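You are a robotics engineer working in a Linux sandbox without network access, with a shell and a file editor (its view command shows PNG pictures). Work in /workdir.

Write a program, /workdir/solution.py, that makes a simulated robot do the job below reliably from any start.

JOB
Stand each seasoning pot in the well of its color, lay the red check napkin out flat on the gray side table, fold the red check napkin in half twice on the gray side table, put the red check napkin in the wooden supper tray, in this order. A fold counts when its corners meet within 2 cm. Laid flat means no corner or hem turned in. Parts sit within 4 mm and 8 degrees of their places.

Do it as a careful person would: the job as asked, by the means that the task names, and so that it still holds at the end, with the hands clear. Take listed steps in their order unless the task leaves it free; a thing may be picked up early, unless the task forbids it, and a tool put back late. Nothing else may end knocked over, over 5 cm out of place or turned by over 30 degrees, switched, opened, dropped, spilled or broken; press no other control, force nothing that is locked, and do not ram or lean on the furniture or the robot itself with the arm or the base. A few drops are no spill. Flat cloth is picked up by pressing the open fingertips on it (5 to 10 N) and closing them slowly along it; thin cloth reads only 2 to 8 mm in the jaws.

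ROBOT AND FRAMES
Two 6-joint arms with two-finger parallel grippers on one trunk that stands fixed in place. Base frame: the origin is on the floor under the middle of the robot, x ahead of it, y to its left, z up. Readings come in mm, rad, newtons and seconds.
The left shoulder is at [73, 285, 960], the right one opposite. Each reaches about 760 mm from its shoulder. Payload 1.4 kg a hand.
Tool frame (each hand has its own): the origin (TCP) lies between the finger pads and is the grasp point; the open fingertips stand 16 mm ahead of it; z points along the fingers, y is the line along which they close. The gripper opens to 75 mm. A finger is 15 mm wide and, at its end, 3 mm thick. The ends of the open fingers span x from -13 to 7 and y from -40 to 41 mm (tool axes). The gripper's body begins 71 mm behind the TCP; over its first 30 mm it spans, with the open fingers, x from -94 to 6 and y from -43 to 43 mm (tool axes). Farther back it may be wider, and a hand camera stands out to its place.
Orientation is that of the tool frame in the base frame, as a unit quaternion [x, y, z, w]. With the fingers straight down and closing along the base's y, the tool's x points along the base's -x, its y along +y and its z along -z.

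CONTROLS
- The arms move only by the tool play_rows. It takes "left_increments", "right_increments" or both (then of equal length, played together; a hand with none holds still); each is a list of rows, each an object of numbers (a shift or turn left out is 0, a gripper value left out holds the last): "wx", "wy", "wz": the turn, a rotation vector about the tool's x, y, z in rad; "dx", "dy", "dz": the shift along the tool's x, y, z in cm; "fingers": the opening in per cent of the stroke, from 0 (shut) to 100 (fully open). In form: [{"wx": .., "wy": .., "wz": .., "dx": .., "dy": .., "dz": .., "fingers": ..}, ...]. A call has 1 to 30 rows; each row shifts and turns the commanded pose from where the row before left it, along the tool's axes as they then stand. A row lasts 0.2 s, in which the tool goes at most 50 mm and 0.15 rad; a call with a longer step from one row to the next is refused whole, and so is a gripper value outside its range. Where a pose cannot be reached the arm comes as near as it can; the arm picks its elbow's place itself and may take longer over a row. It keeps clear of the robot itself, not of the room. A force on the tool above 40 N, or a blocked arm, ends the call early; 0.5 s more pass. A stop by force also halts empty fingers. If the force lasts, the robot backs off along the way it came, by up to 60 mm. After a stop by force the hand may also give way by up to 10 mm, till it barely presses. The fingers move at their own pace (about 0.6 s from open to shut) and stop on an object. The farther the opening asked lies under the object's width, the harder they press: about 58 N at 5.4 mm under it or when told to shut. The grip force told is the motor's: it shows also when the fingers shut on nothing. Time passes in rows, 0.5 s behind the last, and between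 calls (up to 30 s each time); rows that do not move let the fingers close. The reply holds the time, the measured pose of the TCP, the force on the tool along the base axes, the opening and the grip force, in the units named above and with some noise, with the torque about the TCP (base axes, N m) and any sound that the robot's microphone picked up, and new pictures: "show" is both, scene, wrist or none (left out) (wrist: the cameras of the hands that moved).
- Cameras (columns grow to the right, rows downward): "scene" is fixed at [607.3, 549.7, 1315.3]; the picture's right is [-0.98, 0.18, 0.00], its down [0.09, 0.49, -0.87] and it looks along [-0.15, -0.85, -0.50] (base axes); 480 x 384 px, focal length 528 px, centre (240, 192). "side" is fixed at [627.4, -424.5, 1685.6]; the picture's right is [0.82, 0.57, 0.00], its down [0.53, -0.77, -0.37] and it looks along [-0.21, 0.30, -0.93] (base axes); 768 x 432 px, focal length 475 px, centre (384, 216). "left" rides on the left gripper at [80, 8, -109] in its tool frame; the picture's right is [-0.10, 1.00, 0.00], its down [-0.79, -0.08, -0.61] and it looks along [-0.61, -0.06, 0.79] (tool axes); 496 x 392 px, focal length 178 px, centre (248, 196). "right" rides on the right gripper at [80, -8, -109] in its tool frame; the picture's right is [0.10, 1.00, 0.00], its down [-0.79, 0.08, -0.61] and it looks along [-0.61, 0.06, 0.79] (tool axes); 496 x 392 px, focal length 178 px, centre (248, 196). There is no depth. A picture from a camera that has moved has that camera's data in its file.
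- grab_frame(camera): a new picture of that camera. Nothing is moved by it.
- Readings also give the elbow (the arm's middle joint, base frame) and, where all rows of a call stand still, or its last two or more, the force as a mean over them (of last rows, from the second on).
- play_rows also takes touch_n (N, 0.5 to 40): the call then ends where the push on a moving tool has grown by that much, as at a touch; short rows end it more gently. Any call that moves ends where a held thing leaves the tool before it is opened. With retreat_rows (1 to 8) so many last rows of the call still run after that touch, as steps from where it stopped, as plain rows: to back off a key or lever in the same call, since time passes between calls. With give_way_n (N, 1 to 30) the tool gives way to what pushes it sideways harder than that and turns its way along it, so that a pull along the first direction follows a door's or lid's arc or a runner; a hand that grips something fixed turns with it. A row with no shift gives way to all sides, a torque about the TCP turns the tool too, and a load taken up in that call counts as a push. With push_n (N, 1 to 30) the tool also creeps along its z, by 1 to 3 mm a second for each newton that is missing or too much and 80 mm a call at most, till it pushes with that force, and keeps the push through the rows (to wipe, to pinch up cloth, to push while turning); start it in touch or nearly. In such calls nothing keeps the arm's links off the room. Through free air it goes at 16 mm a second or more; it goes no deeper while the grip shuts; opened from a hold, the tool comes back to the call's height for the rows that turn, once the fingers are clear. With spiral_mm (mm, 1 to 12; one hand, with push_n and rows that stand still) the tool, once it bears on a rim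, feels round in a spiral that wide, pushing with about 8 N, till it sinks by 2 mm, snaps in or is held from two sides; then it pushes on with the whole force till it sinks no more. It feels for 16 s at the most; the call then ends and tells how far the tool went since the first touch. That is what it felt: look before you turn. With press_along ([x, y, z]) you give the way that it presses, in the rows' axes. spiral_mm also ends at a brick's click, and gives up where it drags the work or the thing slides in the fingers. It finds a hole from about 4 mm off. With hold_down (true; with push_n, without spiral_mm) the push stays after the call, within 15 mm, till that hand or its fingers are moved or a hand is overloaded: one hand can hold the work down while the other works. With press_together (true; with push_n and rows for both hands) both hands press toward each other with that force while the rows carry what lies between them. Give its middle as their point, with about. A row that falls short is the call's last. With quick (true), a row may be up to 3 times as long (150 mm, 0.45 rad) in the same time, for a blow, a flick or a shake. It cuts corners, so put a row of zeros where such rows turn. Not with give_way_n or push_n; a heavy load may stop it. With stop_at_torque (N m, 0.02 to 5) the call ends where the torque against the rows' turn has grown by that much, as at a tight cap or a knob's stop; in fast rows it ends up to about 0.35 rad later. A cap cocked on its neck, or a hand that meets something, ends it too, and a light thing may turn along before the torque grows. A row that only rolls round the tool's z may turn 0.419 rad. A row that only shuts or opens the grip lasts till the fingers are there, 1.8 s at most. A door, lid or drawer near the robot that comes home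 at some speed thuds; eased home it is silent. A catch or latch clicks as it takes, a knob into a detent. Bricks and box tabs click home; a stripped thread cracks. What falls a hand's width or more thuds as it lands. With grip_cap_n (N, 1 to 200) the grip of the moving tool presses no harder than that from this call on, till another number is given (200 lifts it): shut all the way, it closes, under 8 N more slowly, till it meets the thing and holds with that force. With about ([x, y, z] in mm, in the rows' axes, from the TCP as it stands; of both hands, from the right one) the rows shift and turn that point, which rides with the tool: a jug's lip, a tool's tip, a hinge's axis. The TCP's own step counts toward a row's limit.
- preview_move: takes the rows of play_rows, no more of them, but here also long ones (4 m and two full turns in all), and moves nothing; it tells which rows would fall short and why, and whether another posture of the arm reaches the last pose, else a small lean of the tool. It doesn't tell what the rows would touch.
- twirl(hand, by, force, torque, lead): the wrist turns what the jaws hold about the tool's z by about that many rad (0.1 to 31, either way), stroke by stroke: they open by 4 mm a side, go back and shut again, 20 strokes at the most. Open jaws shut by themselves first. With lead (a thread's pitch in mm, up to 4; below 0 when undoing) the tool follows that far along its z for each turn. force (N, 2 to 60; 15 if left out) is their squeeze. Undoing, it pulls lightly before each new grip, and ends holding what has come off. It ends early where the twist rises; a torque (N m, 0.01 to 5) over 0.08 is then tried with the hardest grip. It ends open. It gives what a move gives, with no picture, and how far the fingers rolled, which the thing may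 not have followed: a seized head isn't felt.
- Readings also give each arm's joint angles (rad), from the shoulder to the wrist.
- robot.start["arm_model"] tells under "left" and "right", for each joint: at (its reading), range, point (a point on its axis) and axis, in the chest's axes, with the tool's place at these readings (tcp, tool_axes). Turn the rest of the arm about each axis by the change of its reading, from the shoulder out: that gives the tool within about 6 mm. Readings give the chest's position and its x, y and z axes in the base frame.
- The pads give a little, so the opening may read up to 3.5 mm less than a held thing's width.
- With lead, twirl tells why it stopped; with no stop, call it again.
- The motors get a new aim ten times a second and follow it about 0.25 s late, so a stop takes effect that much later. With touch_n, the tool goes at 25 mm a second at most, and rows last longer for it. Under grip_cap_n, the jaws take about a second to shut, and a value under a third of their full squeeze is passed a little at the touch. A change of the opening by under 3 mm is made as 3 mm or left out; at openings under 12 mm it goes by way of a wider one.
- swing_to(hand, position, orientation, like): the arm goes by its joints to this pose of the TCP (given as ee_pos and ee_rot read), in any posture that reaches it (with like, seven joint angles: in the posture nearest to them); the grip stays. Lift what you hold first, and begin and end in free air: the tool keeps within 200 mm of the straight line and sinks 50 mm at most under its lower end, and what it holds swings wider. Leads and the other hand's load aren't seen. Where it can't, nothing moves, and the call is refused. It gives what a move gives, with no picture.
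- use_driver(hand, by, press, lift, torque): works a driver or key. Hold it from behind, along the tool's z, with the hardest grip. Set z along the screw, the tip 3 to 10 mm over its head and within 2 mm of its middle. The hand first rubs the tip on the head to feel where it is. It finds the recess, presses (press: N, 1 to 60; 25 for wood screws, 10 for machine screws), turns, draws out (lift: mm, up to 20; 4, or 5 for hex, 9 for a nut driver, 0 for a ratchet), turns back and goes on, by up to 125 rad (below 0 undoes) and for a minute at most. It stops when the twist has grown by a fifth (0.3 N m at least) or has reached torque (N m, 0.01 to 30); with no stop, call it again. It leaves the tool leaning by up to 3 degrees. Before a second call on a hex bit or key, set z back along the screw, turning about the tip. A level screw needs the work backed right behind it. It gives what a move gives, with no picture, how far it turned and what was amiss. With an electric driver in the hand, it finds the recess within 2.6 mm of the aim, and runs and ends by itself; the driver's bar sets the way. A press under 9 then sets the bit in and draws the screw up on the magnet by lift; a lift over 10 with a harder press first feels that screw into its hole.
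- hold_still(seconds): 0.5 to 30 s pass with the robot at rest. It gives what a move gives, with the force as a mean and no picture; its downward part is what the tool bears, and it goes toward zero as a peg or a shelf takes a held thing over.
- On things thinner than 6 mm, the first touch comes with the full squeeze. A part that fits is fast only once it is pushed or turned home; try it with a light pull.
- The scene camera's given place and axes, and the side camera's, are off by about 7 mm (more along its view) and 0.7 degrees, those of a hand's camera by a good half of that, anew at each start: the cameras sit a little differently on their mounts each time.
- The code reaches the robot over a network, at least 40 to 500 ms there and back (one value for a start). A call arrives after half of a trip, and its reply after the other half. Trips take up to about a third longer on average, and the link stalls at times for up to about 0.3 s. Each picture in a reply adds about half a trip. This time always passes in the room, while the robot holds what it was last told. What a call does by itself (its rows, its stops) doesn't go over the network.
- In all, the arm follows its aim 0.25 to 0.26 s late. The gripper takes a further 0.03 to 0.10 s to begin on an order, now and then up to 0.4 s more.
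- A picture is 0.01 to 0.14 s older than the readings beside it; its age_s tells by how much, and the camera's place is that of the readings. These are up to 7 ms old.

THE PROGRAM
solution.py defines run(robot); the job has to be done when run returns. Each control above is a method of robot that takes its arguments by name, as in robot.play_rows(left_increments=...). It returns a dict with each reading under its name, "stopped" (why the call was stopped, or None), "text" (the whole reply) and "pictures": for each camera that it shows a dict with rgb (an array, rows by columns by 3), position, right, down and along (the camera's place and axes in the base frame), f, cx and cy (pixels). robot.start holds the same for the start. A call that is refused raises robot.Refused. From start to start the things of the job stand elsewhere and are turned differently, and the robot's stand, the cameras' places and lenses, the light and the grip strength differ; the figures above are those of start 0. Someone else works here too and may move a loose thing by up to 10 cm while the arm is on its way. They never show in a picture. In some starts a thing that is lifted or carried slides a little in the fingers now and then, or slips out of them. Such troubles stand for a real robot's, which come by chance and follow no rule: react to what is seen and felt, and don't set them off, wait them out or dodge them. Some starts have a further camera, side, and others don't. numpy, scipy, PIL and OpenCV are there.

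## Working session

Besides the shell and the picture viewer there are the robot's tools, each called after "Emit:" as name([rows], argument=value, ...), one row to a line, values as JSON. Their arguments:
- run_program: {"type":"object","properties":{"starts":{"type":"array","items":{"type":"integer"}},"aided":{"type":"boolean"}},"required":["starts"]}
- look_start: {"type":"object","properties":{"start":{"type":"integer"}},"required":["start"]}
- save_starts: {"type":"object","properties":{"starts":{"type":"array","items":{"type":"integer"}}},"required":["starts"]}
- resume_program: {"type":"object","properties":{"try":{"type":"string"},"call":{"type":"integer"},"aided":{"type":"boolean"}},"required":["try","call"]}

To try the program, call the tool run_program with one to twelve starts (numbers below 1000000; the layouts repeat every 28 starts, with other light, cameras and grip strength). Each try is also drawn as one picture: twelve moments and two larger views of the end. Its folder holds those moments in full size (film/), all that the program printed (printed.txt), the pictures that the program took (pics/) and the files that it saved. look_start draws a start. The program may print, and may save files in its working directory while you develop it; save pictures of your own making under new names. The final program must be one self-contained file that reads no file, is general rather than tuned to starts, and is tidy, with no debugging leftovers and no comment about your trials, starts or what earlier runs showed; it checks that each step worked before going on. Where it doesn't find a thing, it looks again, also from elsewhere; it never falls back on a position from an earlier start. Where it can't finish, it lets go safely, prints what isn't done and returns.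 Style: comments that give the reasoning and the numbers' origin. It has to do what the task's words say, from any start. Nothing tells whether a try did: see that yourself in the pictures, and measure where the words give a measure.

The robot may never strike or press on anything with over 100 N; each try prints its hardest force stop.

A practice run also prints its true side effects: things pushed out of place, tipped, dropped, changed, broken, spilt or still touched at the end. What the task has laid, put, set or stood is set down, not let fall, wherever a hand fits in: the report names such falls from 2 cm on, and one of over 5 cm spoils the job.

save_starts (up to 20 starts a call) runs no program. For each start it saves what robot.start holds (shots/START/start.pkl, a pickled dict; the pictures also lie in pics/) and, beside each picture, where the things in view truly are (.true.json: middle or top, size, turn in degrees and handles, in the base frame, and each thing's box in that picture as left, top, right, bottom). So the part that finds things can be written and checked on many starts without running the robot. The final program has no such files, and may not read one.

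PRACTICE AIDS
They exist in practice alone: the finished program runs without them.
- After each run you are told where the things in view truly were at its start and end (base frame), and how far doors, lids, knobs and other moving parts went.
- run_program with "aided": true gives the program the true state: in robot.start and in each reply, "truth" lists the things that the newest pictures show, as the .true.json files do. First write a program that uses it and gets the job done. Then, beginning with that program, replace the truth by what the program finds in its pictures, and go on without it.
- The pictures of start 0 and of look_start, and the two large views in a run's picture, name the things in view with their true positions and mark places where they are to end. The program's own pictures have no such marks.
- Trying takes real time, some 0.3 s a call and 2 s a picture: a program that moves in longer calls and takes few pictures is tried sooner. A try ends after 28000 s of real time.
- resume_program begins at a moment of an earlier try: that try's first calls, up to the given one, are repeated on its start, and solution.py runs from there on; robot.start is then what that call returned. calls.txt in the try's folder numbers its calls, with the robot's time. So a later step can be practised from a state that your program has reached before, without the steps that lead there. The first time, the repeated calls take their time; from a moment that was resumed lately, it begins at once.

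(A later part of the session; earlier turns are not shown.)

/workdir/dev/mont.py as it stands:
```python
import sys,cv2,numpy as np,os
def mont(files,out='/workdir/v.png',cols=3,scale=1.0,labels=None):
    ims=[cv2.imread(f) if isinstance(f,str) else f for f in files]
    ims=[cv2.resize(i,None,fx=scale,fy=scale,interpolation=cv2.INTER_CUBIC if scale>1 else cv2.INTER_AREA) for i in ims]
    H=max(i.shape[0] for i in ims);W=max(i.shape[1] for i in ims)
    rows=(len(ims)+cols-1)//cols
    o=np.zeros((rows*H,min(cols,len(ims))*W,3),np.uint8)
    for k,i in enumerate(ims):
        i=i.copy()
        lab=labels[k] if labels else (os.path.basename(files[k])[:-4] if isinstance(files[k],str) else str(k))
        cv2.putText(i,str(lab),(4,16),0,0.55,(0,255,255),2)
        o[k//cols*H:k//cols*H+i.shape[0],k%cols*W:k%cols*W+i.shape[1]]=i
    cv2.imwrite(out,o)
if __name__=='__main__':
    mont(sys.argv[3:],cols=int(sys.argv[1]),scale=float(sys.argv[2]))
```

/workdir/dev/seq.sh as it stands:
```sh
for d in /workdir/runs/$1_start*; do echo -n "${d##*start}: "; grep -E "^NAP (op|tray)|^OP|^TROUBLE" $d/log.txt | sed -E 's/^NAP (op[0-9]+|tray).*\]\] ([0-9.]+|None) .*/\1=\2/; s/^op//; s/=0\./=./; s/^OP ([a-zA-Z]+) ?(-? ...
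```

```bash
cd /workdir; for r in 118 119 123; do for d in runs/${r}_start*; do echo "$d: $(tail -n 3 $d/printed.txt | tr '\n' ' ' | cut -c1-330)"; done; done; ls runs | tail -20; ls runs/123_start140
```

```text
runs/118_start112: 0.19 0.23 0.61 0.59 0.61 0.65 0.72 0.76 0.74 0.4 0.47 0.72 0.72 (the napkin has slipped) 0.25 0.29 0.27 
runs/118_start113: 0.24 0.6 0.6 0.7 0.93 0.91 0.94 0.94 fl286 fl284 ac13 st11 st11 sq18 [7, 17, 20, 33, 39, 53] 
runs/118_start114: 0.21 0.28 0.35 0.39 0.58 0.55 0.51 0.43 0.53 0.66 0.52 0.52 0.56 0.58 0.51 
runs/118_start115: 0.19 0.55 0.95 0.95 0.94 0.96 0.87 0.87 0.95 fl279 fl278 (stopped in row 2 (right hand): the force) 0.44 0.51 0.46 0.58 0.5 
runs/118_start116: 0.22 0.29 0.35 0.59 0.69 0.25 0.23 0.28 0.52 0.5 0.44 0.35 
runs/118_start117: 0.23 (the napkin has slipped) 0.19 0.26 0.26 0.3 0.23 0.35 0.52 0.94 0.59 0.53 0.5 0.52 0.35 0.27 
runs/118_start118: 0.21 0.23 0.31 0.72 0.44 0.47 0.34 0.47 0.26 0.22 0.3 0.42 0.6 0.51 
runs/118_start119: 0.22 0.29 0.87 0.57 0.31 0.3 0.56 0.28 0.3 0.6 0.46 (the right hand has no way to [ 363. -113) 0.45 0.39 
runs/118_start120: 0.2 0.36 0.94 0.71 0.73 0.54 0.61 0.94 fl278 0.96 fl278 fl282 fl285 ac11 st12 st12 sq33 [7, 19, 21, 26, 44, 45] 
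runs/118_start121: 0.24 0.46 0.82 0.71 0.66 0.74 0.88 0.7 0.9 0.91 0.66 0.46 0.56 0.5 0.35 0.47 0.52 0.51 
runs/118_start122: POTS not seated: the red pot 0.24 0.39 0.37 0.35 0.36 0.39 0.38 0.45 0.43 0.94 0.58 0.61 0.7 0.68 
runs/118_start123: 0.23 0.24 0.49 0.72 0.84 0.81 0.46 0.46 0.39 0.69 0.71 0.72 0.53 0.52 0.53 
runs/119_start124: 
numpy/_core/_methods.py:136: RuntimeWarning: invalid value encountered in divide   ret = um.true_divide( 0.21 0.23 0.42 0.83 0.73 0.69 0.74 0.74 0.74 0.69 0.72 0.71 0.76 0.78 0.77 0.76 0.79 0.89 
runs/119_start125: 0.23 0.22 0.26 0.62 0.71 0.73 0.68 0.98 0.84 0.73 0.97 0.96 0.98 fl264 0.96 (the right hand has no way to [ 536. -154) 0.96 (the right hand has no way to [ 536. -154) 0.96 (the right hand has no way to [ 536. -153) 0.96 0.93 0.95 fl281 0.97 fl277 fl281 ac13 st11 st11 sq26 sq25 [2, 14, 14, 22, 32, 33] 
runs/119_start126: 0.28 (the left hand has no way to [ 410.  -17.) 0.45 0.64 0.66 0.58 0.66 0.84 0.83 0.63 0.87 0.9 0.89 0.89 0.88 0.91 fl278 fl284 ac17 st17 st25 nofold st23 nofold st21 nofold st22 nofold st22 st22 nofold st21 nofold st22 nofold st21 nofold st21 nofold st22 nofold st22 nofold st22 nofold st22 nofold st22 nofold st22 nofold st22 n
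runs/119_start127: 0.23 0.25 0.34 0.39 fl280 fl286 ac17 st13 st13 sq26 sq23 [7, 14, 16, 20, 21, 25] 
runs/119_start128: 0.24 0.31 0.84 0.88 fl274 fl282 ac11 st12 st11 sq11 sq10 [5, 12, 198, 199, 208, 209] 
runs/119_start129: 0.18 0.52 fl280 fl278 ac14 st13 st12 nofold st13 nofold st29 nofold st11 st12 nofold st11 st11 nofold st11 0.45 ac12 st12 st12 0.28 0.28 0.28 0.28 
runs/119_start130: 0.18 0.4 0.93 fl277 ac26 st26 st22 0.26 0.23 0.26 0.25 0.24 0.23 0.2 
runs/119_start131: 0.2 0.33 0.37 0.78 0.89 0.97 0.8 0.39 0.39 0.4 0.41 0.43 0.97 0.79 0.86 0.78 0.8 fl281 0.98 fl278 fl284 ac7 st14 st14 sq23 sq25 [6, 56, 149, 154, 164, 170] 
runs/119_start132: 0.21 0.37 (the napkin has slipped) 0.18 0.23 0.54 0.57 0.57 0.35 (the napkin has slipped) 0.22 (the napkin has slipped) 0.19 0.26 0.33 0.66 0.74 0.65 
runs/119_start133: 0.24 0.33 0.87 0.96 fl282 0.98 0.95 0.95 fl267 fl280 ac16 st15 st23 nofold st17 st16 nofold st16 st16 nofold st17 nofold 0.46 
runs/119_start134: 0.24 0.33 0.38 0.88 0.89 0.87 0.89 0.96 0.97 0.76 fl283 0.96 0.94 0.98 0.95 fl280 0.95 0.88 0.88 0.97 0.96 0.96 
runs/119_start137: 0.23 0.47 0.49 (the right hand has no way to [ 364. -280) 0.49 (the right hand has no way to [ 362. -282) 0.49 (the right hand has no way to [ 362. -278) 0.49 0.78 0.91 0.94 (the left hand has no way to [603. -24. 7) 0.21 (the napkin has slipped) 0.24 0.31 0.51 0.56 0.56 0.49 0.47 0.59 0.61 
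runs/123_start140: 0.19 0.24 0.27 0.35 0.41 0.43 (stopped in row 4 (left hand): the held t) 0.68 0.77 0.97 0.98 0.88 0.9 0.96 0.88 0.91 0.98 END the napkin is not laid flat 
runs/123_start141: 0.24 0.37 0.91 0.95 0.94 0.97 0.95 0.94 0.94 0.95 0.93 0.9 0.94 0.92 0.89 0.96 0.94 0.95 fl259 fl261 fl255 fl255 fl255 fl255 fl255 0.92 END the napkin is not laid flat 
runs/123_start142: 0.21 0.24 0.35 0.73 BAY[83, 170, 204, 224, 249, 251] None False BAY[83, 170, 204, 224, 249, 251] None False BAY[83, 170, 204, 224, 249, 251] None False BAY[83, 170, 204, 224, 249, 251] None False BAY[83, 170, 204, 224, 249, 251] None False BAY[83, 170, 204, 224, 249, 251] None False BAY[83, 170, 204, 224, 249, 251] None False BA
runs/123_start143: 0.19 0.22 0.29 0.24 0.39 0.51 0.45 0.46 0.45 0.45 0.89 0.94 fl278 fl273 st27 st27 st27 st27 st26 st27 st27 st27 0.48 END the napkin is not laid flat 
runs/123_start144: 0.22 0.54 0.92 0.96 0.97 0.95 BAY[41, 46, 195, 199, 222, 232] None False BAY[41, 46, 195, 199, 222, 232] None False 0.29 (stopped in row 1 (left hand): the force ) 0.29 (stopped in row 2 (right hand): the force) 0.29 0.29 (stopped in row 3 (left hand): the held t) 0.29 (stopped in row 3 (left hand): the force ) 0.29 0.29 (stoppe
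runs/123_start145: 0.23 0.24 0.48 0.66 (the napkin has slipped) 0.25 0.34 0.89 0.9 (stopped in row 3 (right hand): the held ) 0.8 0.76 0.81 0.77 0.77 0.46 0.47 0.47 END the napkin is not laid flat 
runs/123_start146: 0.21 0.31 0.53 (the right hand has no way to [510. -82. ) 0.3 0.42 0.77 0.8 0.75 0.78 0.82 fl284 fl285 st44 st44 st45 0.34 0.71 END the napkin is not laid flat 
runs/123_start147: 0.22 0.3 0.37 0.85 0.92 0.92 fl258 fl278 fl231 fl229 fl229 0.92 fl282 fl276 fl231 fl229 fl229 0.89 fl277 fl272 fl232 fl230 fl229 0.92 fl277 fl275 fl230 fl230 fl230 0.93 END the napkin is not laid flat 
runs/123_start148: 0.2 0.21 0.23 0.25 0.39 0.47 0.8 0.89 0.89 0.94 0.93 fl283 st28 st27 st27 st28 st26 st28 0.47 (the left hand has no way to [569.  40. 7) END the napkin is not laid flat 
runs/123_start149: 0.24 0.42 0.92 0.93 0.94 0.93 0.94 0.93 0.93 0.93 0.94 0.94 0.94 0.94 0.95 0.95 0.94 0.94 0.95 0.95 0.95 0.95 0.94 END the napkin is not laid flat 
runs/123_start150: POTS not seated: the black pot 0.24 0.34 0.34 0.35 0.75 0.76 0.94 0.97 0.95 0.89 0.93 0.93 0.91 0.92 0.9 0.91 0.92 END the napkin is not laid flat 
runs/123_start151: 0.23 0.44 (the napkin has slipped) 0.24 (stopped in row 5 (right hand): the force) 0.25 0.66 0.68 0.9 0.93 fl288 fl283 fl283 fl283 fl282 fl282 fl282 0.9 fl284 fl285 fl285 fl285 fl285 fl285 0.93 END the napkin is not laid flat 
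119_start131
119_start132
119_start133
119_start134
119_start137
120_start108
121_start6
122_start6
123_start140
123_start141
123_start142
123_start143
123_start144
123_start145
123_start146
123_start147
123_start148
123_start149
123_start150
123_start151
cal.pkl
calls.txt
film
film.png
log.txt
pics
printed.txt
solution.py
views
```

```bash
cd /workdir; for s in 140 148; do echo == $s; grep -E '^(OP|STATE|TROUBLE|NAP op)' runs/123_start$s/log.txt | sed -E 's/view [0-9]+//; s/\[\[.*\]\] ([0-9.]+) ([0-9.]+) sides/ \1 sides/' | cut -c1-130; done
```

```text
== 140
NAP op0   0.19 sides [130, 85, 54, 149] t 217.2 real 224 call 0
STATE open 0.19 [7, 7, 6] folds None area 0.22 steps 1 None
OP heap -6 70 313 [[-30.0, 425.0], [17.0, 292.0]]
NAP op1   0.24 sides [163, 86, 159, 98] t 306.5 real 392 call 0
STATE open 0.24 [10, 6, 4] folds None area 0.24 steps 2 None
OP heap -70 70 313 [[-140.0, 365.0], [-201.0, 240.0]]
NAP op2   0.27 sides [197, 84, 200, 131] t 395.6 real 583 call 0
STATE open 0.27 [46, 6, 4] folds None area 0.26 steps 3 None
OP hem -59 254 313 [[-179.0, 217.0], [-77.0, 308.0]]
NAP op3   0.35 sides [243, 95, 221, 156] t 505.8 real 799 call 0
STATE open 0.35 [44, 33, 12] folds None area 0.37 steps 4 None
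OP slide [[-9.0, 443.0], [-120.0, 357.0]] None
NAP op4   0.41 sides [257, 98, 263, 164] t 577.8 real 877 call 0
STATE open 0.41 [54, 27, 14] folds None area 0.43 steps 5 None
OP slide [[-257.0, 505.0], [-283.0, 315.0]] None
NAP op5   0.43 sides [235, 95, 268, 170] t 640.4 real 934 call 0
STATE open 0.43 [49, 34, 16] folds None area 0.42 steps 6 None
OP wide -77 372 313 [[-226.0, 243.0], [-50.0, 305.0]]
TROUBLE stopped in row 4 (left hand): the held thing left the tool; the commanded pose is now the measured one
NAP op7   0.68 sides [293, 148, 269, 178] t 761.8 real 1155 call 0
STATE open 0.68 [187, 42] folds None area 0.67 steps 8 None
OP slide [[-107.0, 458.0], [-180.0, 214.0]] None
NAP op8   0.77 sides [284, 221, 269, 178] t 826.4 real 1212 call 0
STATE open 0.77 [229, 49] folds None area 0.77 steps 9 None
OP scoopHem [[-277.0, 477.0], [-282.0, 228.0]] (56, (-28, 0), [(-90, 30), (90, 30)])
NAP op9   0.97 sides [283, 280, 280, 290] t 900.6 real 1296 call 0
STATE open 0.97 [359] folds 0 area 0.98 steps 10 None
OP slide [[-246.0, 451.0], [-245.0, 225.0]] None
NAP op10   0.98 sides [290, 280, 281, 292] t 963.8 real 1360 call 0
STATE open 0.98 [360] folds 0 area 0.99 steps 11 None
OP wide -3 564 313 [[-0.0, 270.0], [1.0, 451.0]]
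NAP op11   0.88 sides [171, 259, 283, 269] t 1070.9 real 1532 call 0
STATE open 0.88 [317] folds 0 area 0.89 steps 12 None
OP slide [[-237.0, 417.0], [-193.0, 197.0]] None
NAP op12   0.9 sides [195, 274, 284, 271] t 1135.0 real 1598 call 0
STATE open 0.9 [335] folds 0 area 0.94 steps 13 None
OP scoopHem [[-282.0, 478.0], [-283.0, 239.0]] (56, (-28, 0), [(-90, 30), (90, 30)])
NAP op13   0.96 sides [263, 279, 276, 278] t 1208.1 real 1693 call 0
STATE open 0.96 [359] folds 0 area 0.98 steps 14 None
OP wide -3 457 313 [[28.0, 266.0], [37.0, 449.0]]
NAP op14   0.88 sides [262, 260, 174, 269] t 1312.0 real 1865 call 0
STATE open 0.88 [325, 4] folds 0 area 0.9 steps 15 None
OP slide [[-251.0, 428.0], [-181.0, 203.0]] None
NAP op15   0.91 sides [268, 271, 185, 271] t 1375.2 real 1921 call 0
STATE open 0.91 [334] folds 0 area 0.92 steps 16 None
OP scoopHem [[-284.0, 469.0], [-283.0, 233.0]] (59, (-28, 0), [(-90, 30), (90, 30)])
NAP op16   0.98 sides [279, 274, 264, 290] t 1449.7 real 2040 call 0
STATE open 0.98 [359] folds 0 area 0.98 steps 17 None
OP wide -1 571 313 [[41.0, 256.0], [44.0, 436.0]]
== 148
NAP op0   0.2 sides [117, 98, 63, 180] t 194.3 real 206 call 0
STATE open 0.2 [4, 4] folds None area 0.26 steps 1 None
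OP heap 88 78 313 [[77.0, 452.0], [21.0, 307.0]]
OP miss
NAP op1   0.21 sides [123, 88, 55, 196] t 242.9 real 264 call 0
STATE open 0.21 [4, 4] folds None area 0.23 steps 2 None
OP heap -9 48 313 [[63.0, 386.0], [17.0, 302.0]]
OP miss
NAP op2   0.23 sides [128, 83, 104, 206] t 317.9 real 421 call 0
STATE open 0.23 [6, 4, 4] folds None area 0.25 steps 3 None
OP heap 71 48 313 [[15.0, 402.0], [34.0, 308.0]]
OP miss
NAP op3   0.25 sides [121, 82, 132, 177] t 399.7 real 598 call 0
STATE open 0.25 [11, 8, 6] folds None area 0.26 steps 4 None
OP heap 173 60 313 [[29.0, 430.0], [-25.0, 324.0]]
NAP op4   0.39 sides [282, 200, 246, 149] t 495.9 real 799 call 0
STATE open 0.39 [66, 9, 6] folds None area 0.38 steps 5 None
OP wide 31 335 313 [[-44.0, 285.0], [-134.0, 429.0]]
NAP op5   0.47 sides [247, 214, 182, 253] t 646.8 real 1019 call 0
STATE open 0.47 [166] folds None area 0.49 steps 6 None
OP hem 34 358 313 [[15.0, 151.0], [-72.0, 274.0]]
NAP op6   0.8 sides [228, 234, 258, 288] t 747.7 real 1170 call 0
STATE open 0.8 [294] folds None area 0.82 steps 7 None
OP slide [[-232.0, 410.0], [-189.0, 194.0]] None
NAP op7   0.89 sides [266, 285, 252, 287] t 811.3 real 1225 call 0
STATE open 0.89 [336] folds 0 area 0.89 steps 8 None
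OP scoopHem [[-283.0, 458.0], [-282.0, 244.0]] (85, (-28, 0), [(-90, 30), (90, 34)])
NAP op8   0.89 sides [284, 286, 259, 264] t 885.9 real 1328 call 0
STATE open 0.89 [347] folds 0 area 0.92 steps 9 None
OP slide [[-220.0, 480.0], [-240.0, 234.0]] None
NAP op9   0.94 sides [274, 285, 280, 276] t 947.0 real 1386 call 0
STATE open 0.94 [370] folds 0 area 0.96 steps 10 None
OP scoopHem [[-282.0, 454.0], [-281.0, 218.0]] (86, (-28, 0), [(-90, 30), (90, 30)])
NAP op10   0.93 sides [262, 288, 292, 294] t 1023.0 real 1487 call 0
STATE open 0.93 [344, 4] folds 0 area 0.95 steps 11 None
OP slide [[-240.0, 484.0], [-245.0, 229.0]] None
NAP op11   0.96 sides [287, 289, 288, 283] t 1087.1 real 1553 call 0
STATE flat 283.09185788362055 [363] folds 0 area 0.98 steps 0 None
OP scoopSheet [[-280.0, 462.0], [-279.0, 214.0]] (18, (-28, 0), [(-90, 30), (90, 28)])
NAP op12   0.5 sides [290, 26, 286, 28] t 1163.8 real 1665 call 0
STATE strip 27.53179979587241 [166] folds 1 area 0.51 steps 0 None
OP turn 84
NAP op13   0.5 sides [284, 27, 278, 24] t 1227.1 real 1741 call 0
STATE strip 26.92582403567252 [162] folds 1 area 0.5 steps 1 None
OP slide [[-231.0, 389.0], [-237.0, 288.0]] None
NAP op14   0.48 sides [273, 27, 275, 20] t 1288.3 real 1809 call 0
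STATE strip 27.0 [168] folds 1 area 0.48 steps 2 None
OP scoopSheet [[-287.0, 431.0], [-282.0, 328.0]] (37, (-28, 0), [(-90, 44), (90, 44)])
OP undo
NAP op15   0.46 sides [263, 28, 269, 20] t 1355.1 real 1885 call 0
STATE strip 27.586228448267445 [153] folds 1 area 0.46 steps 4 None
OP slide [[-297.0, 435.0], [-302.0, 332.0]] None
NAP op16   0.47 sides [268, 26, 272, 17] t 1414.8 real 1956 call 0
STATE strip 26.324893162176366 [165] folds 1 area 0.46 steps 5 None
OP scoopSheet [[-288.0, 427.0], [-276.0, 324.0]] (37, (-28, 0), [(-90, 39), (90, 51)])
OP undo
NAP op17   0.47 sides [265, 28, 272, 16] t 1480.5 real 2052 call 0
STATE strip 27.586228448267445 [157] folds 1 area 0.47 steps 7 None
OP slide [[-292.0, 425.0], [-289.0, 323.0]] None
NAP op18   0.47 sides [266, 27, 272, 16] t 1540.7 real 2137 call 0
STATE open 0.47 [162] folds 1 area 0.46 steps 8 None
OP peel
TROUBLE the left hand has no way to [569.  40. 768.]
```

```bash
cd /workdir/dev; cat lib.py | head -80; python3 states.py 123 140 0.62 'op(8|9|10|11|12|13|14|15|16)$'
```

```text
import glob,pickle,sys,json
sys.path.insert(0,'/workdir/dev')
for _f in sorted(glob.glob('/workdir/src/[0-8]*.py')): exec(compile(open(_f).read(),_f,'exec'))
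np.set_printoptions(precision=2,suppress=True,linewidth=170)
from mont import mont
def truth_of(i):
    th={}
    for f in glob.glob(f'/workdir/shots/{i}/pics/*.true.json'):
        for t in json.load(open(f))['things']: th[t['name']+('_top' if 'top' in t else '')]=t
    return th
def load_view(f):
    d=pickle.load(open(f,'rb'));v=View(d['name'],d['picture'],d['reading']);v.camera=d['camera'];v.d=d;v.file=f
    if v.name in SIDE: v.tool=d['tool'];v.hide_hand(v.tool,v.opening)
    v.truth={t['name']:t for t in d['truth'] or [] if 'centre' in t}
    return v
def bgr(im): return np.clip(im[...,::-1],0,255).astype(np.uint8)
def ortho(v,x0,x1,y0,y1,res=1.,z=742):
    X,Y=np.meshgrid(np.arange(x1,x0,-res),np.arange(y1,y0,-res),indexing='ij')
    im=bgr(sample(v.image,v.project(np.stack([X,Y,0*X+z],-1)))*1.3).copy()
    for x in range(int(x0)//50*50+50,int(x1),50):
        for y in range(int(y0)//50*50+50,int(y1),50): cv2.circle(im,(int((y1-y)/res),int((x1-x)/res)),1,(255,255,0),-1)
        cv2.putText(im,str(x),(0,int((x1-x)/res)),0,.35,(255,255,0))
    for y in range(int(y0)//50*50+50,int(y1),50): cv2.putText(im,str(y),(int((y1-y)/res)-10,im.shape[0]-3),0,.35,(255,255,0))
    n=v.truth.get('red check napkin')
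    if n:
        for i,c in enumerate(n['own_corners']):
            c=v.on_plane(v.project(np.array(c,float)),z);cv2.putText(im,str(i),(int((y1-c[1])/res)+3,int((x1-c[0])/res)),0,.4,(0,255,0));cv2.circle(im,(int((y1-c[1])/res),int((x1-c[0])/res)),2,(0,255,0),-1)
    return im
class FakeRobot:
    def __init__(s, fixed):
        s.start={'pictures':{n:None for n in fixed},'t':1}
        for h in SIDE:
            p,R=np.array([215.,320*SIDE[h],1000]),aim(0,5)
            s.start.update({h+'_ee_pos':p,h+'_ee_rot':Rotation.from_matrix(R).as_quat(),h+'_joint angles':np.insert(inverse(h,p,R),2,0),h+'_gripper_width':75.})
def fake_rig(start,tray=None):
    state,cov,fixed=pickle.load(open(f'/workdir/cache/{start}.pkl','rb'))
    rig=Rig(FakeRobot(fixed));rig.cal.state,rig.cal.cov=state,cov
    if tray is not None: rig.cal.state[:3]=tray
    rig.room=rig.cal.tray.copy();rig.pots={c:well_top(rig,c) for c in COLOURS};return rig
def LOG(*a): pass
class KinRobot(FakeRobot):
    """kinematic stand-in, to catch slips of the pen; pictures: a flat image warped from a Sight"""
    Refused=RuntimeError
    def __init__(s,fixed,S=None):
        super().__init__(fixed);s.r=dict(s.start,stopped=None,text='',t=0);s.S=S;s.n=0
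        for h in SIDE: s.r[h+'_ft_force']=[0,0,0];s.r[h+'_moment']=[0,0,0]
    def play_rows(s,**k):
        s.r=dict(s.r);s.n+=1
        for h in SIDE:
            rows=k.get(h+'_increments')
            if not rows: continue
            assert 1<=len(rows)<=30
            p,R=read_pose(s.r,h)
            for row in rows:
                d=np.array([10*row.get(a,0) for a in ('dx','dy','dz')]);w=[row.get(a,0) for a in ('wx','wy','wz')]
                assert np.linalg.norm(d)<=(150 if k.get("quick") else 50) and np.linalg.norm(w)<=.15,row
                json.dumps(row)
                p=p+R@d;R=R@rot(w)
                if 'fingers' in row: assert 0<=row['fingers']<=100;s.r[h+'_gripper_width']=max(row['fingers']*.75,1.5)
            q=inverse(h,p,R)
            s.r.update({h+'_ee_pos':p,h+'_ee_rot':Rotation.from_matrix(R).as_quat()})
            if q is not None: s.r[h+'_joint angles']=np.insert(q,2,0)
        return s.r
    def preview_move(s,**k):
        assert all(len(r)<=30 for r in k.values());json.dumps(k);return {'text':'every row is in reach'}
    def grab_frame(s,camera):
        p,R=read_pose(s.r,camera if camera in SIDE else 'right');g=-SIDE.get(camera,-1)
        A=R@np.array([[.1*g,1,0],[-.79,.08*g,-.61],[-.61,.06*g,.79]]).T
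        pic=dict(rgb=np.full((392,496,3),120,np.uint8),position=p+R@[80,-8*g,-109],right=A[:,0],down=A[:,1],along=A[:,2],f=178,cx=248,cy=196)
        if s.S is not None and camera in SIDE:
            v=View(camera,pic,s.r);s.rig.cal.pose_view(v)
            im=s.S.read(s.S.rgb,v.on_plane(np.stack(np.meshgrid(np.arange(496)+.5,np.arange(392)+.5),-1),742));pic['rgb']=np.where(im>0,im,120).clip(0,255).astype(np.uint8)
        return {'pictures':{camera:pic}}
def kin_rig(start,S=None):
    rig=fake_rig(start,None if S is None else S.tray);rig.robot=KinRobot(rig.fixed,S);rig.robot.rig=rig;return rig
def ANGLES(R):
    d = R @ [0, 1, 0]; return int(round(np.degrees(np.arctan2(-d[0], d[1])))), int(round(np.degrees(np.arccos(-R[2, 2])))), int(round(np.degrees(np.arcsin(R[2,1]))))
def DEBUG_LOOK(*a): pass
def DEBUG_HOVER(*a): pass
def DEBUG_SYM(*a): pass
```

View /workdir/v.png

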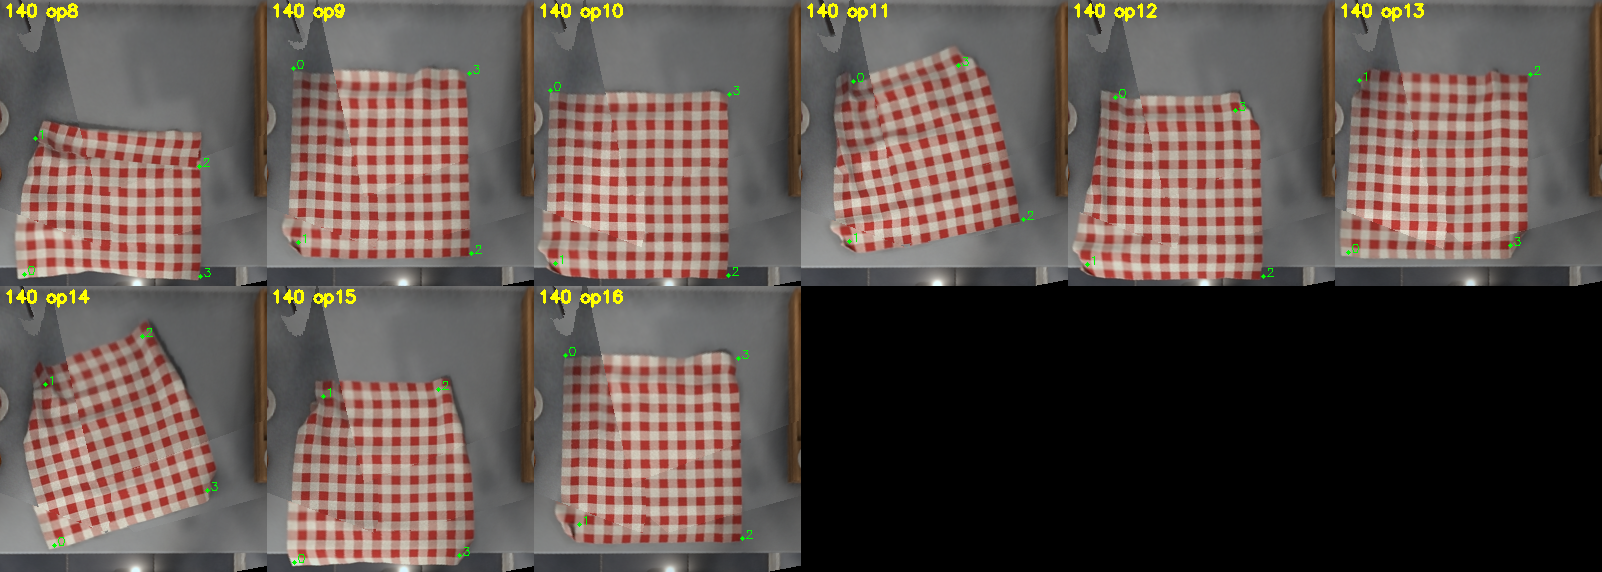

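```bash
cd /workdir/dev; python3 states.py 123 141,150,149,148 0.6 'op(7|9|11|13|15|17)$'
```

```text
(no output)
```

View /workdir/v.png

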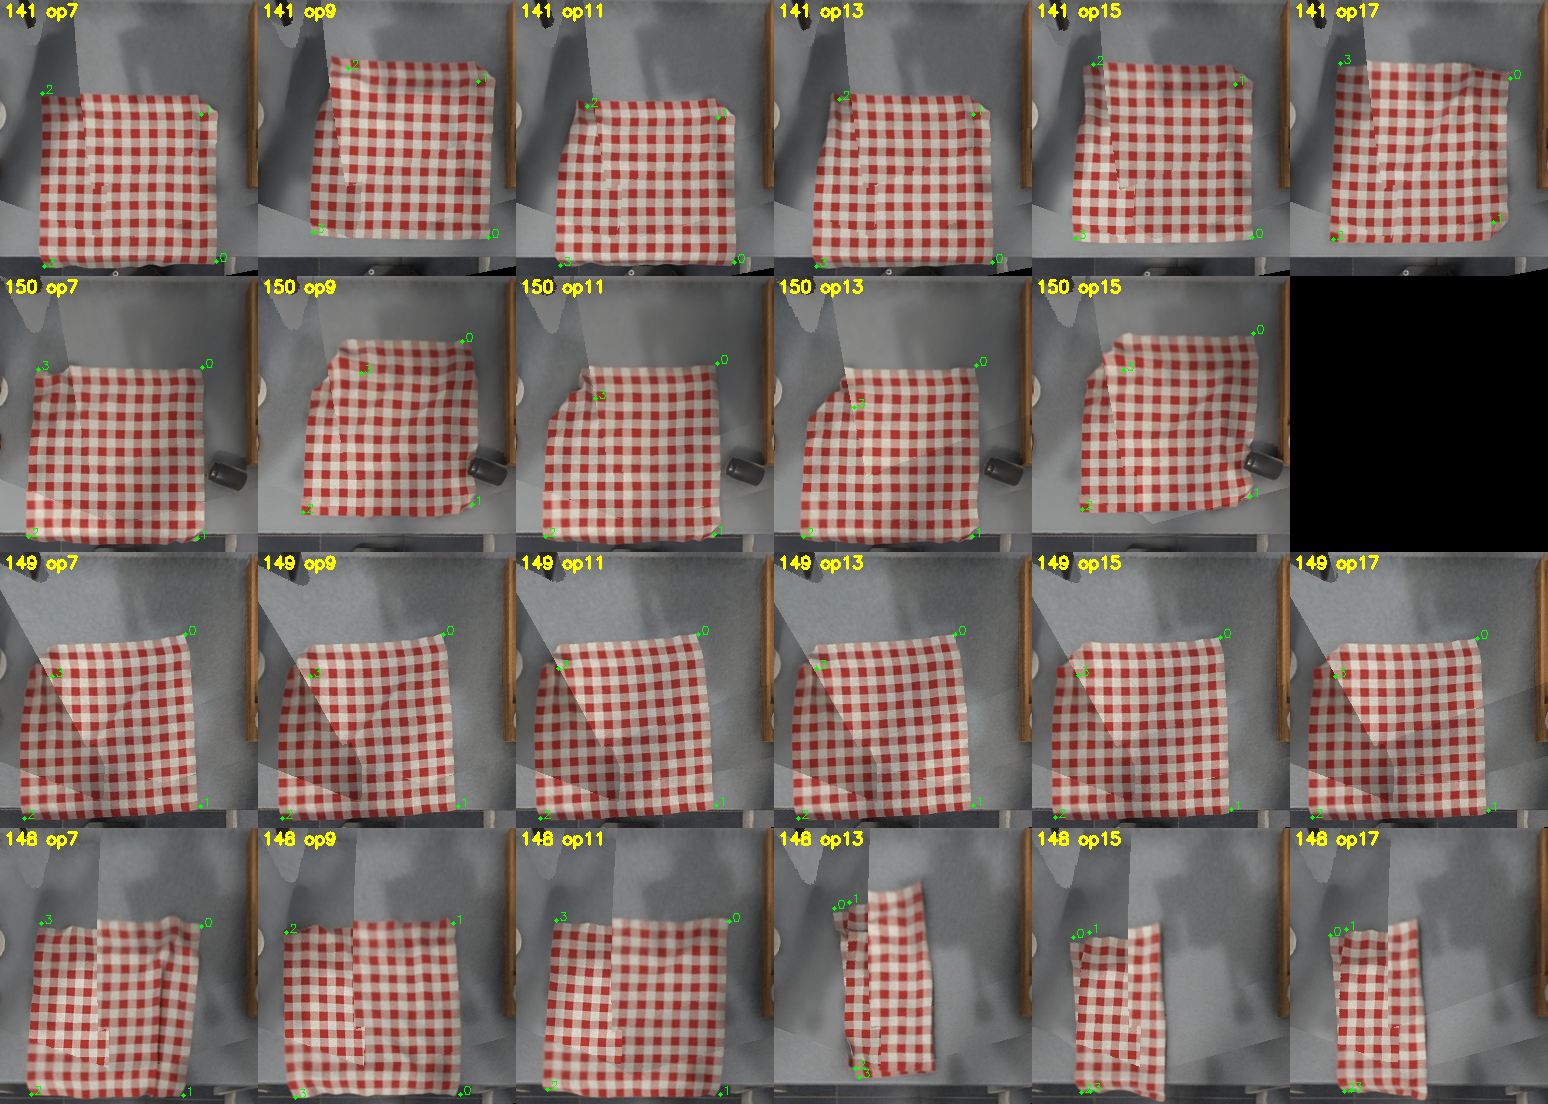

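```bash
cd /workdir; cat > dev/t75.py <<'E'
import glob,re,sys,json,numpy as np
for d in sum([sorted(glob.glob(f'runs/{r}_*')) for r in sys.argv[1:]],[]):
    out=[]
    for l in open(d+'/log.txt'):
        m=re.match(r'NAP op(\d+) view \d+ (\[\[.*\]\]) (\S+)',l)
        if m:
            c=np.array(json.loads(m.group(2)),float)
            if float(m.group(3))<.85: out.append('.'); continue
            # inward displacement of each corner: from its two sides' shortness
            s=np.linalg.norm(c[:,:2]-np.roll(c[:,:2],1,0),axis=1); dg=np.linalg.norm(c[:2,:2]-c[2:,:2],axis=1)
            sh=[(296-s[i])+(296-s[(i+1)%4])+ (418-dg[i%2]) for i in range(4)]
            k=int(np.argmax(sh)); out.append(f"{m.group(1)}:c{k}{'FN'[int(c[k,0]<-120)]}{'RL'[int(c[k,1]>320)]}/{418-dg[k%2]:.0f}/z{c[k,2]-740:.0f}")
        elif l.startswith('OP ') and out and out[-1]!='.': out.append('<'+l.split()[1][:7]+'>')
    print(d[5:],' '.join(out),'\n')
E
python3 dev/t75.py 119 123 | cut -c1-700
```

```text
119_start124 . . . . . . . . . . . . . . . . . 17:c0FL/53/z16 

119_start125 . . . . . . . 7:c1NL/10/z1 <slide> . . 10:c1FL/52/z1 <slide> 11:c1FL/53/z1 <scoopHe> 12:c1NL/41/z16 <slide> 13:c1NL/41/z16 <slide> 14:c1NL/38/z11 <slide> 16:c1NL/38/z11 <slide> 18:c1NL/38/z11 <slide> 20:c1NL/38/z11 <wide> 21:c3FR/66/z1 <slide> 22:c1NL/50/z17 <scoopHe> 23:c3NR/18/z1 <slide> 24:c3NR/17/z-6 <scoopHe> 25:c3FR/26/z19 <slide> 26:c3FR/26/z19 <scoopSh> . . . . . 

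119_start126 . . . . . . . . . 10:c3FL/109/z1 <slide> 11:c3FL/110/z1 <slide> 12:c3FL/130/z1 <slide> 13:c3FL/130/z1 <hem> 14:c3FL/138/z1 <slide> 15:c3FL/131/z1 <scoopHe> 16:c1FR/25/z12 <slide> 17:c3NL/24/z-4 <scoopSh> . . . . . . . . . . . . . . . . . . . . . . . . . 

119_start127 . . . . 4:c0FR/8/z2 <slide> 5:c0FR/8/z2 <scoopSh> . . . . . 

119_start128 . . . 3:c2FL/83/z1 <scoopHe> 4:c1NR/24/z20 <slide> 5:c1NR/18/z17 <scoopSh> . . . . . 

119_start129 . . 2:c1NR/15/z4 <slide> 3:c2NL/15/z-8 <scoopSh> . . . . . . . . . . . . . . . . . . 

119_start130 . . 2:c2FR/17/z5 <slide> 3:c2FR/9/z6 <scoopSh> . . . . . . . . . . 

119_start131 . . . . 4:c3FL/94/z14 <scoopHe> 5:c3NL/35/z13 <slide> . . . . . . 12:c3FR/43/z19 <slide> . 14:c0NR/51/z1 <slide> . . 17:c1FR/20/z2 <slide> 18:c3NL/27/z-8 <scoopHe> 19:c3FL/27/z13 <slide> 20:c1NR/22/z11 <scoopSh> . . . . . 

119_start132 . . . . . . . . . . . . . . . 

119_start133 . . 2:c2FR/96/z1 <slide> 3:c3FL/20/z2 <scoopHe> 4:c0FL/19/z15 <slide> 5:c0FL/18/z15 <wide> 6:c0FL/35/z1 <slide> 7:c2NR/16/z-8 <wide> 8:c1FR/28/z20 <slide> 9:c2NR/18/z-1 <scoopSh> . . . . . . . . . 

119_start134 . . . 3:c3FL/91/z6 <slide> 4:c3FL/94/z6 <scoopHe> 5:c3NL/63/z11 <slide> 6:c3NL/70/z6 <scoopHe> 7:c3FL/43/z20 <slide> 8:c3FL/39/z19 <slide> . 10:c1NR/23/z1 <slide> 11:c3FL/21/z10 <wide> 12:c2FR/20/z1 <slide> 13:c3FL/23/z1 <scoopHe> <undo> <miss> 14:c1NR/32/z-23 <wide> 15:c1NR/23/z4 <slide> 16:c3FL/20/z1 <scoopHe> 17:c1FR/46/z17 <slide> 18:c3NL/43/z7 <scoopHe> 19:c3FL/20/z1 <slide> 20:c1NR/22/z1 <wide> 21:c1NR/35/z1 

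119_start137 . . . . . . . 10:c3FR/89/z1 <slide> 11:c3FR/84/z1 <scoopHe> . . . . . . . . . . 

123_start140 . . . . . . . . 9:c1NL/31/z15 <slide> 10:c1NL/26/z10 <wide> 11:c3FR/84/z1 <slide> 12:c3FR/74/z1 <scoopHe> 13:c3NR/57/z23 <wide> 14:c1FL/106/z5 <slide> 15:c1FL/80/z1 <scoopHe> 16:c1NL/47/z16 <wide> 

123_start141 . . 2:c1FR/50/z3 <slide> 3:c1FR/51/z4 <scoopHe> <undo> <miss> 4:c1FR/55/z4 <wide> 5:c1FR/49/z1 <slide> 6:c1FR/50/z1 <scoopHe> <undo> <miss> 7:c1FR/54/z1 <wide> 8:c1FR/50/z1 <wide> 9:c1FR/46/z1 <slide> 10:c1FR/50/z1 <slide> 11:c1FR/57/z1 <wide> 12:c1FR/51/z1 <slide> 13:c1FR/54/z1 <slide> 14:c1FR/64/z1 <wide> 15:c1FR/49/z1 <slide> 16:c1FR/51/z1 <scoopHe> 17:c1NR/50/z13 <slide> 18:c1NR/43/z10 <scoopSh> <undo> 19:c1NR/44/z-2 <slide> 20:c1NR/47/z-6 <slide> 21:c1NR/47/z-7 <slide> 22:c1NR/47/z-7 <slide> 23:c1NR/47/z-7 <slide> 24:c1NR/47/z-6 <slide> 25:c1NR/47/z-7 <wide> 

123_start142 . . . . . . . . . . . . . . . . . . . . . . . . . . 

123_start143 . . . . . . . . . . 10:c1FL/89/z0 <slide> 11:c1FL/45/z1 <scoopHe> 12:c1NL/30/z8 <slide> 13:c1NL/29/z-2 <scoopSh> . . . . . . . . . 

123_start144 . . 2:c0FR/60/z1 <slide> 3:c3FL/23/z5 <scoopHe> 4:c1FR/14/z1 <slide> 5:c3NL/18/z-17 <scoopHe> . . . . . . . . . . . . . . . . . . . . . . . . . . . . . . . . . . . . 

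123_start145 . . . . . . 7:c3FR/84/z3 <slide> 8:c3FR/81/z3 <wide> . . . . . . . . 

123_start146 . . . . . . . . . . 11:c1NR/16/z20 <slide> 12:c1NR/14/z20 <scoopSh> . . . . . 

123_start147 . . . 3:c1FR/132/z1 <slide> 4:c1FR/122/z3 <slide> 5:c1FR/120/z3 <scoopHe> 6:c3FL/37/z9 <slide> 7:c3FL/29/z8 <scoopSh> <undo> 8:c1NR/124/z3 <scoopSh> <undo> 9:c1NR/123/z3 <scoopSh> <undo> 10:c1NR/122/z3 <slide> 11:c1NR/124/z3 <wide> 12:c3FL/26/z17 <slide> 13:c3FL/25/z17 <scoopSh> <undo> 14:c1NR/117/z3 <scoopSh> <undo> 15:c1NR/117/z3 <scoopSh> <undo> 16:c1NR/117/z3 <scoopSh> <undo> 17:c1NR/117/z3 <wide> 18:c3FL/32/z16 <slide> 19:c3FL/31/z18 <scoopSh> <undo> 20:c1NR/121/z13 <scoopSh> <undo> 21:c1NR/122/z5 <scoopSh> <undo> 22:c1NR/121/z5 <scoopSh> <undo> 23:c1NR/122/z3 <wide> 24:c3FL/29/z17 <slide> 25:c3FL/30/z18 <scoopSh> <undo> 26:c1NR/120/z3 <scoopSh> <undo> 27:c1NR/121/z3 <scoop

123_start148 . . . . . . . 7:c1NR/46/z-9 <scoopHe> 8:c2FL/27/z12 <slide> 9:c3NL/27/z-7 <scoopHe> 10:c3FL/29/z3 <slide> 11:c3FL/20/z4 <scoopSh> . . . . . . . 

123_start149 . . 2:c3FL/77/z1 <slide> 3:c3FL/73/z1 <slide> 4:c3FL/72/z1 <slide> 5:c3FL/73/z1 <wide> 6:c3FL/92/z8 <slide> 7:c3FL/89/z8 <slide> 8:c3FL/89/z8 <slide> 9:c3FL/89/z8 <wide> 10:c3FL/75/z1 <slide> 11:c3FL/70/z1 <slide> 12:c3FL/70/z1 <slide> 13:c3FL/69/z1 <wide> 14:c3FL/79/z9 <slide> 15:c3FL/78/z9 <slide> 16:c3FL/78/z9 <slide> 17:c3FL/78/z9 <wide> 18:c3FL/78/z9 <slide> 19:c3FL/79/z10 <slide> 20:c3FL/80/z10 <slide> 21:c3FL/80/z10 <wide> 22:c3FL/88/z10 <slide> 

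123_start150 . . . . . . 6:c3FL/52/z1 <slide> 7:c3FL/31/z8 <scoopHe> <undo> <miss> 8:c3FL/31/z11 <wide> 9:c3FL/132/z6 <slide> 10:c3FL/117/z6 <scoopHe> <caught> <undo> <miss> 11:c3FL/117/z6 <wide> 12:c3FL/132/z1 <slide> 13:c3FL/127/z2 <scoopHe> <undo> <miss> 14:c3FL/127/z2 <wide> 15:c3FL/121/z2 <slide> 16:c3FL/106/z1 <wide> 

123_start151 . . . . . . 8:c0FR/31/z1 <slide> 9:c3FL/18/z12 <scoopHe> 10:c0NR/9/z10 <slide> 11:c3NL/14/z-19 <slide> 12:c3NL/14/z-19 <slide> 13:c3NL/14/z-19 <slide> 14:c3NL/14/z-18 <slide> 15:c3NL/14/z-18 <slide> 16:c3NL/14/z-18 <scoopSh> <undo> 17:c0NR/27/z-35 <wide> 18:c1FR/11/z1 <slide> 19:c1FR/16/z1 <slide> 20:c1FR/16/z1 <slide> 21:c1FR/16/z1 <scoopSh> <undo> 22:c3NL/18/z-19 <slide> 23:c3NL/17/z-18 <scoopSh> <undo> 24:c3NL/19/z-20 <wide> 
```

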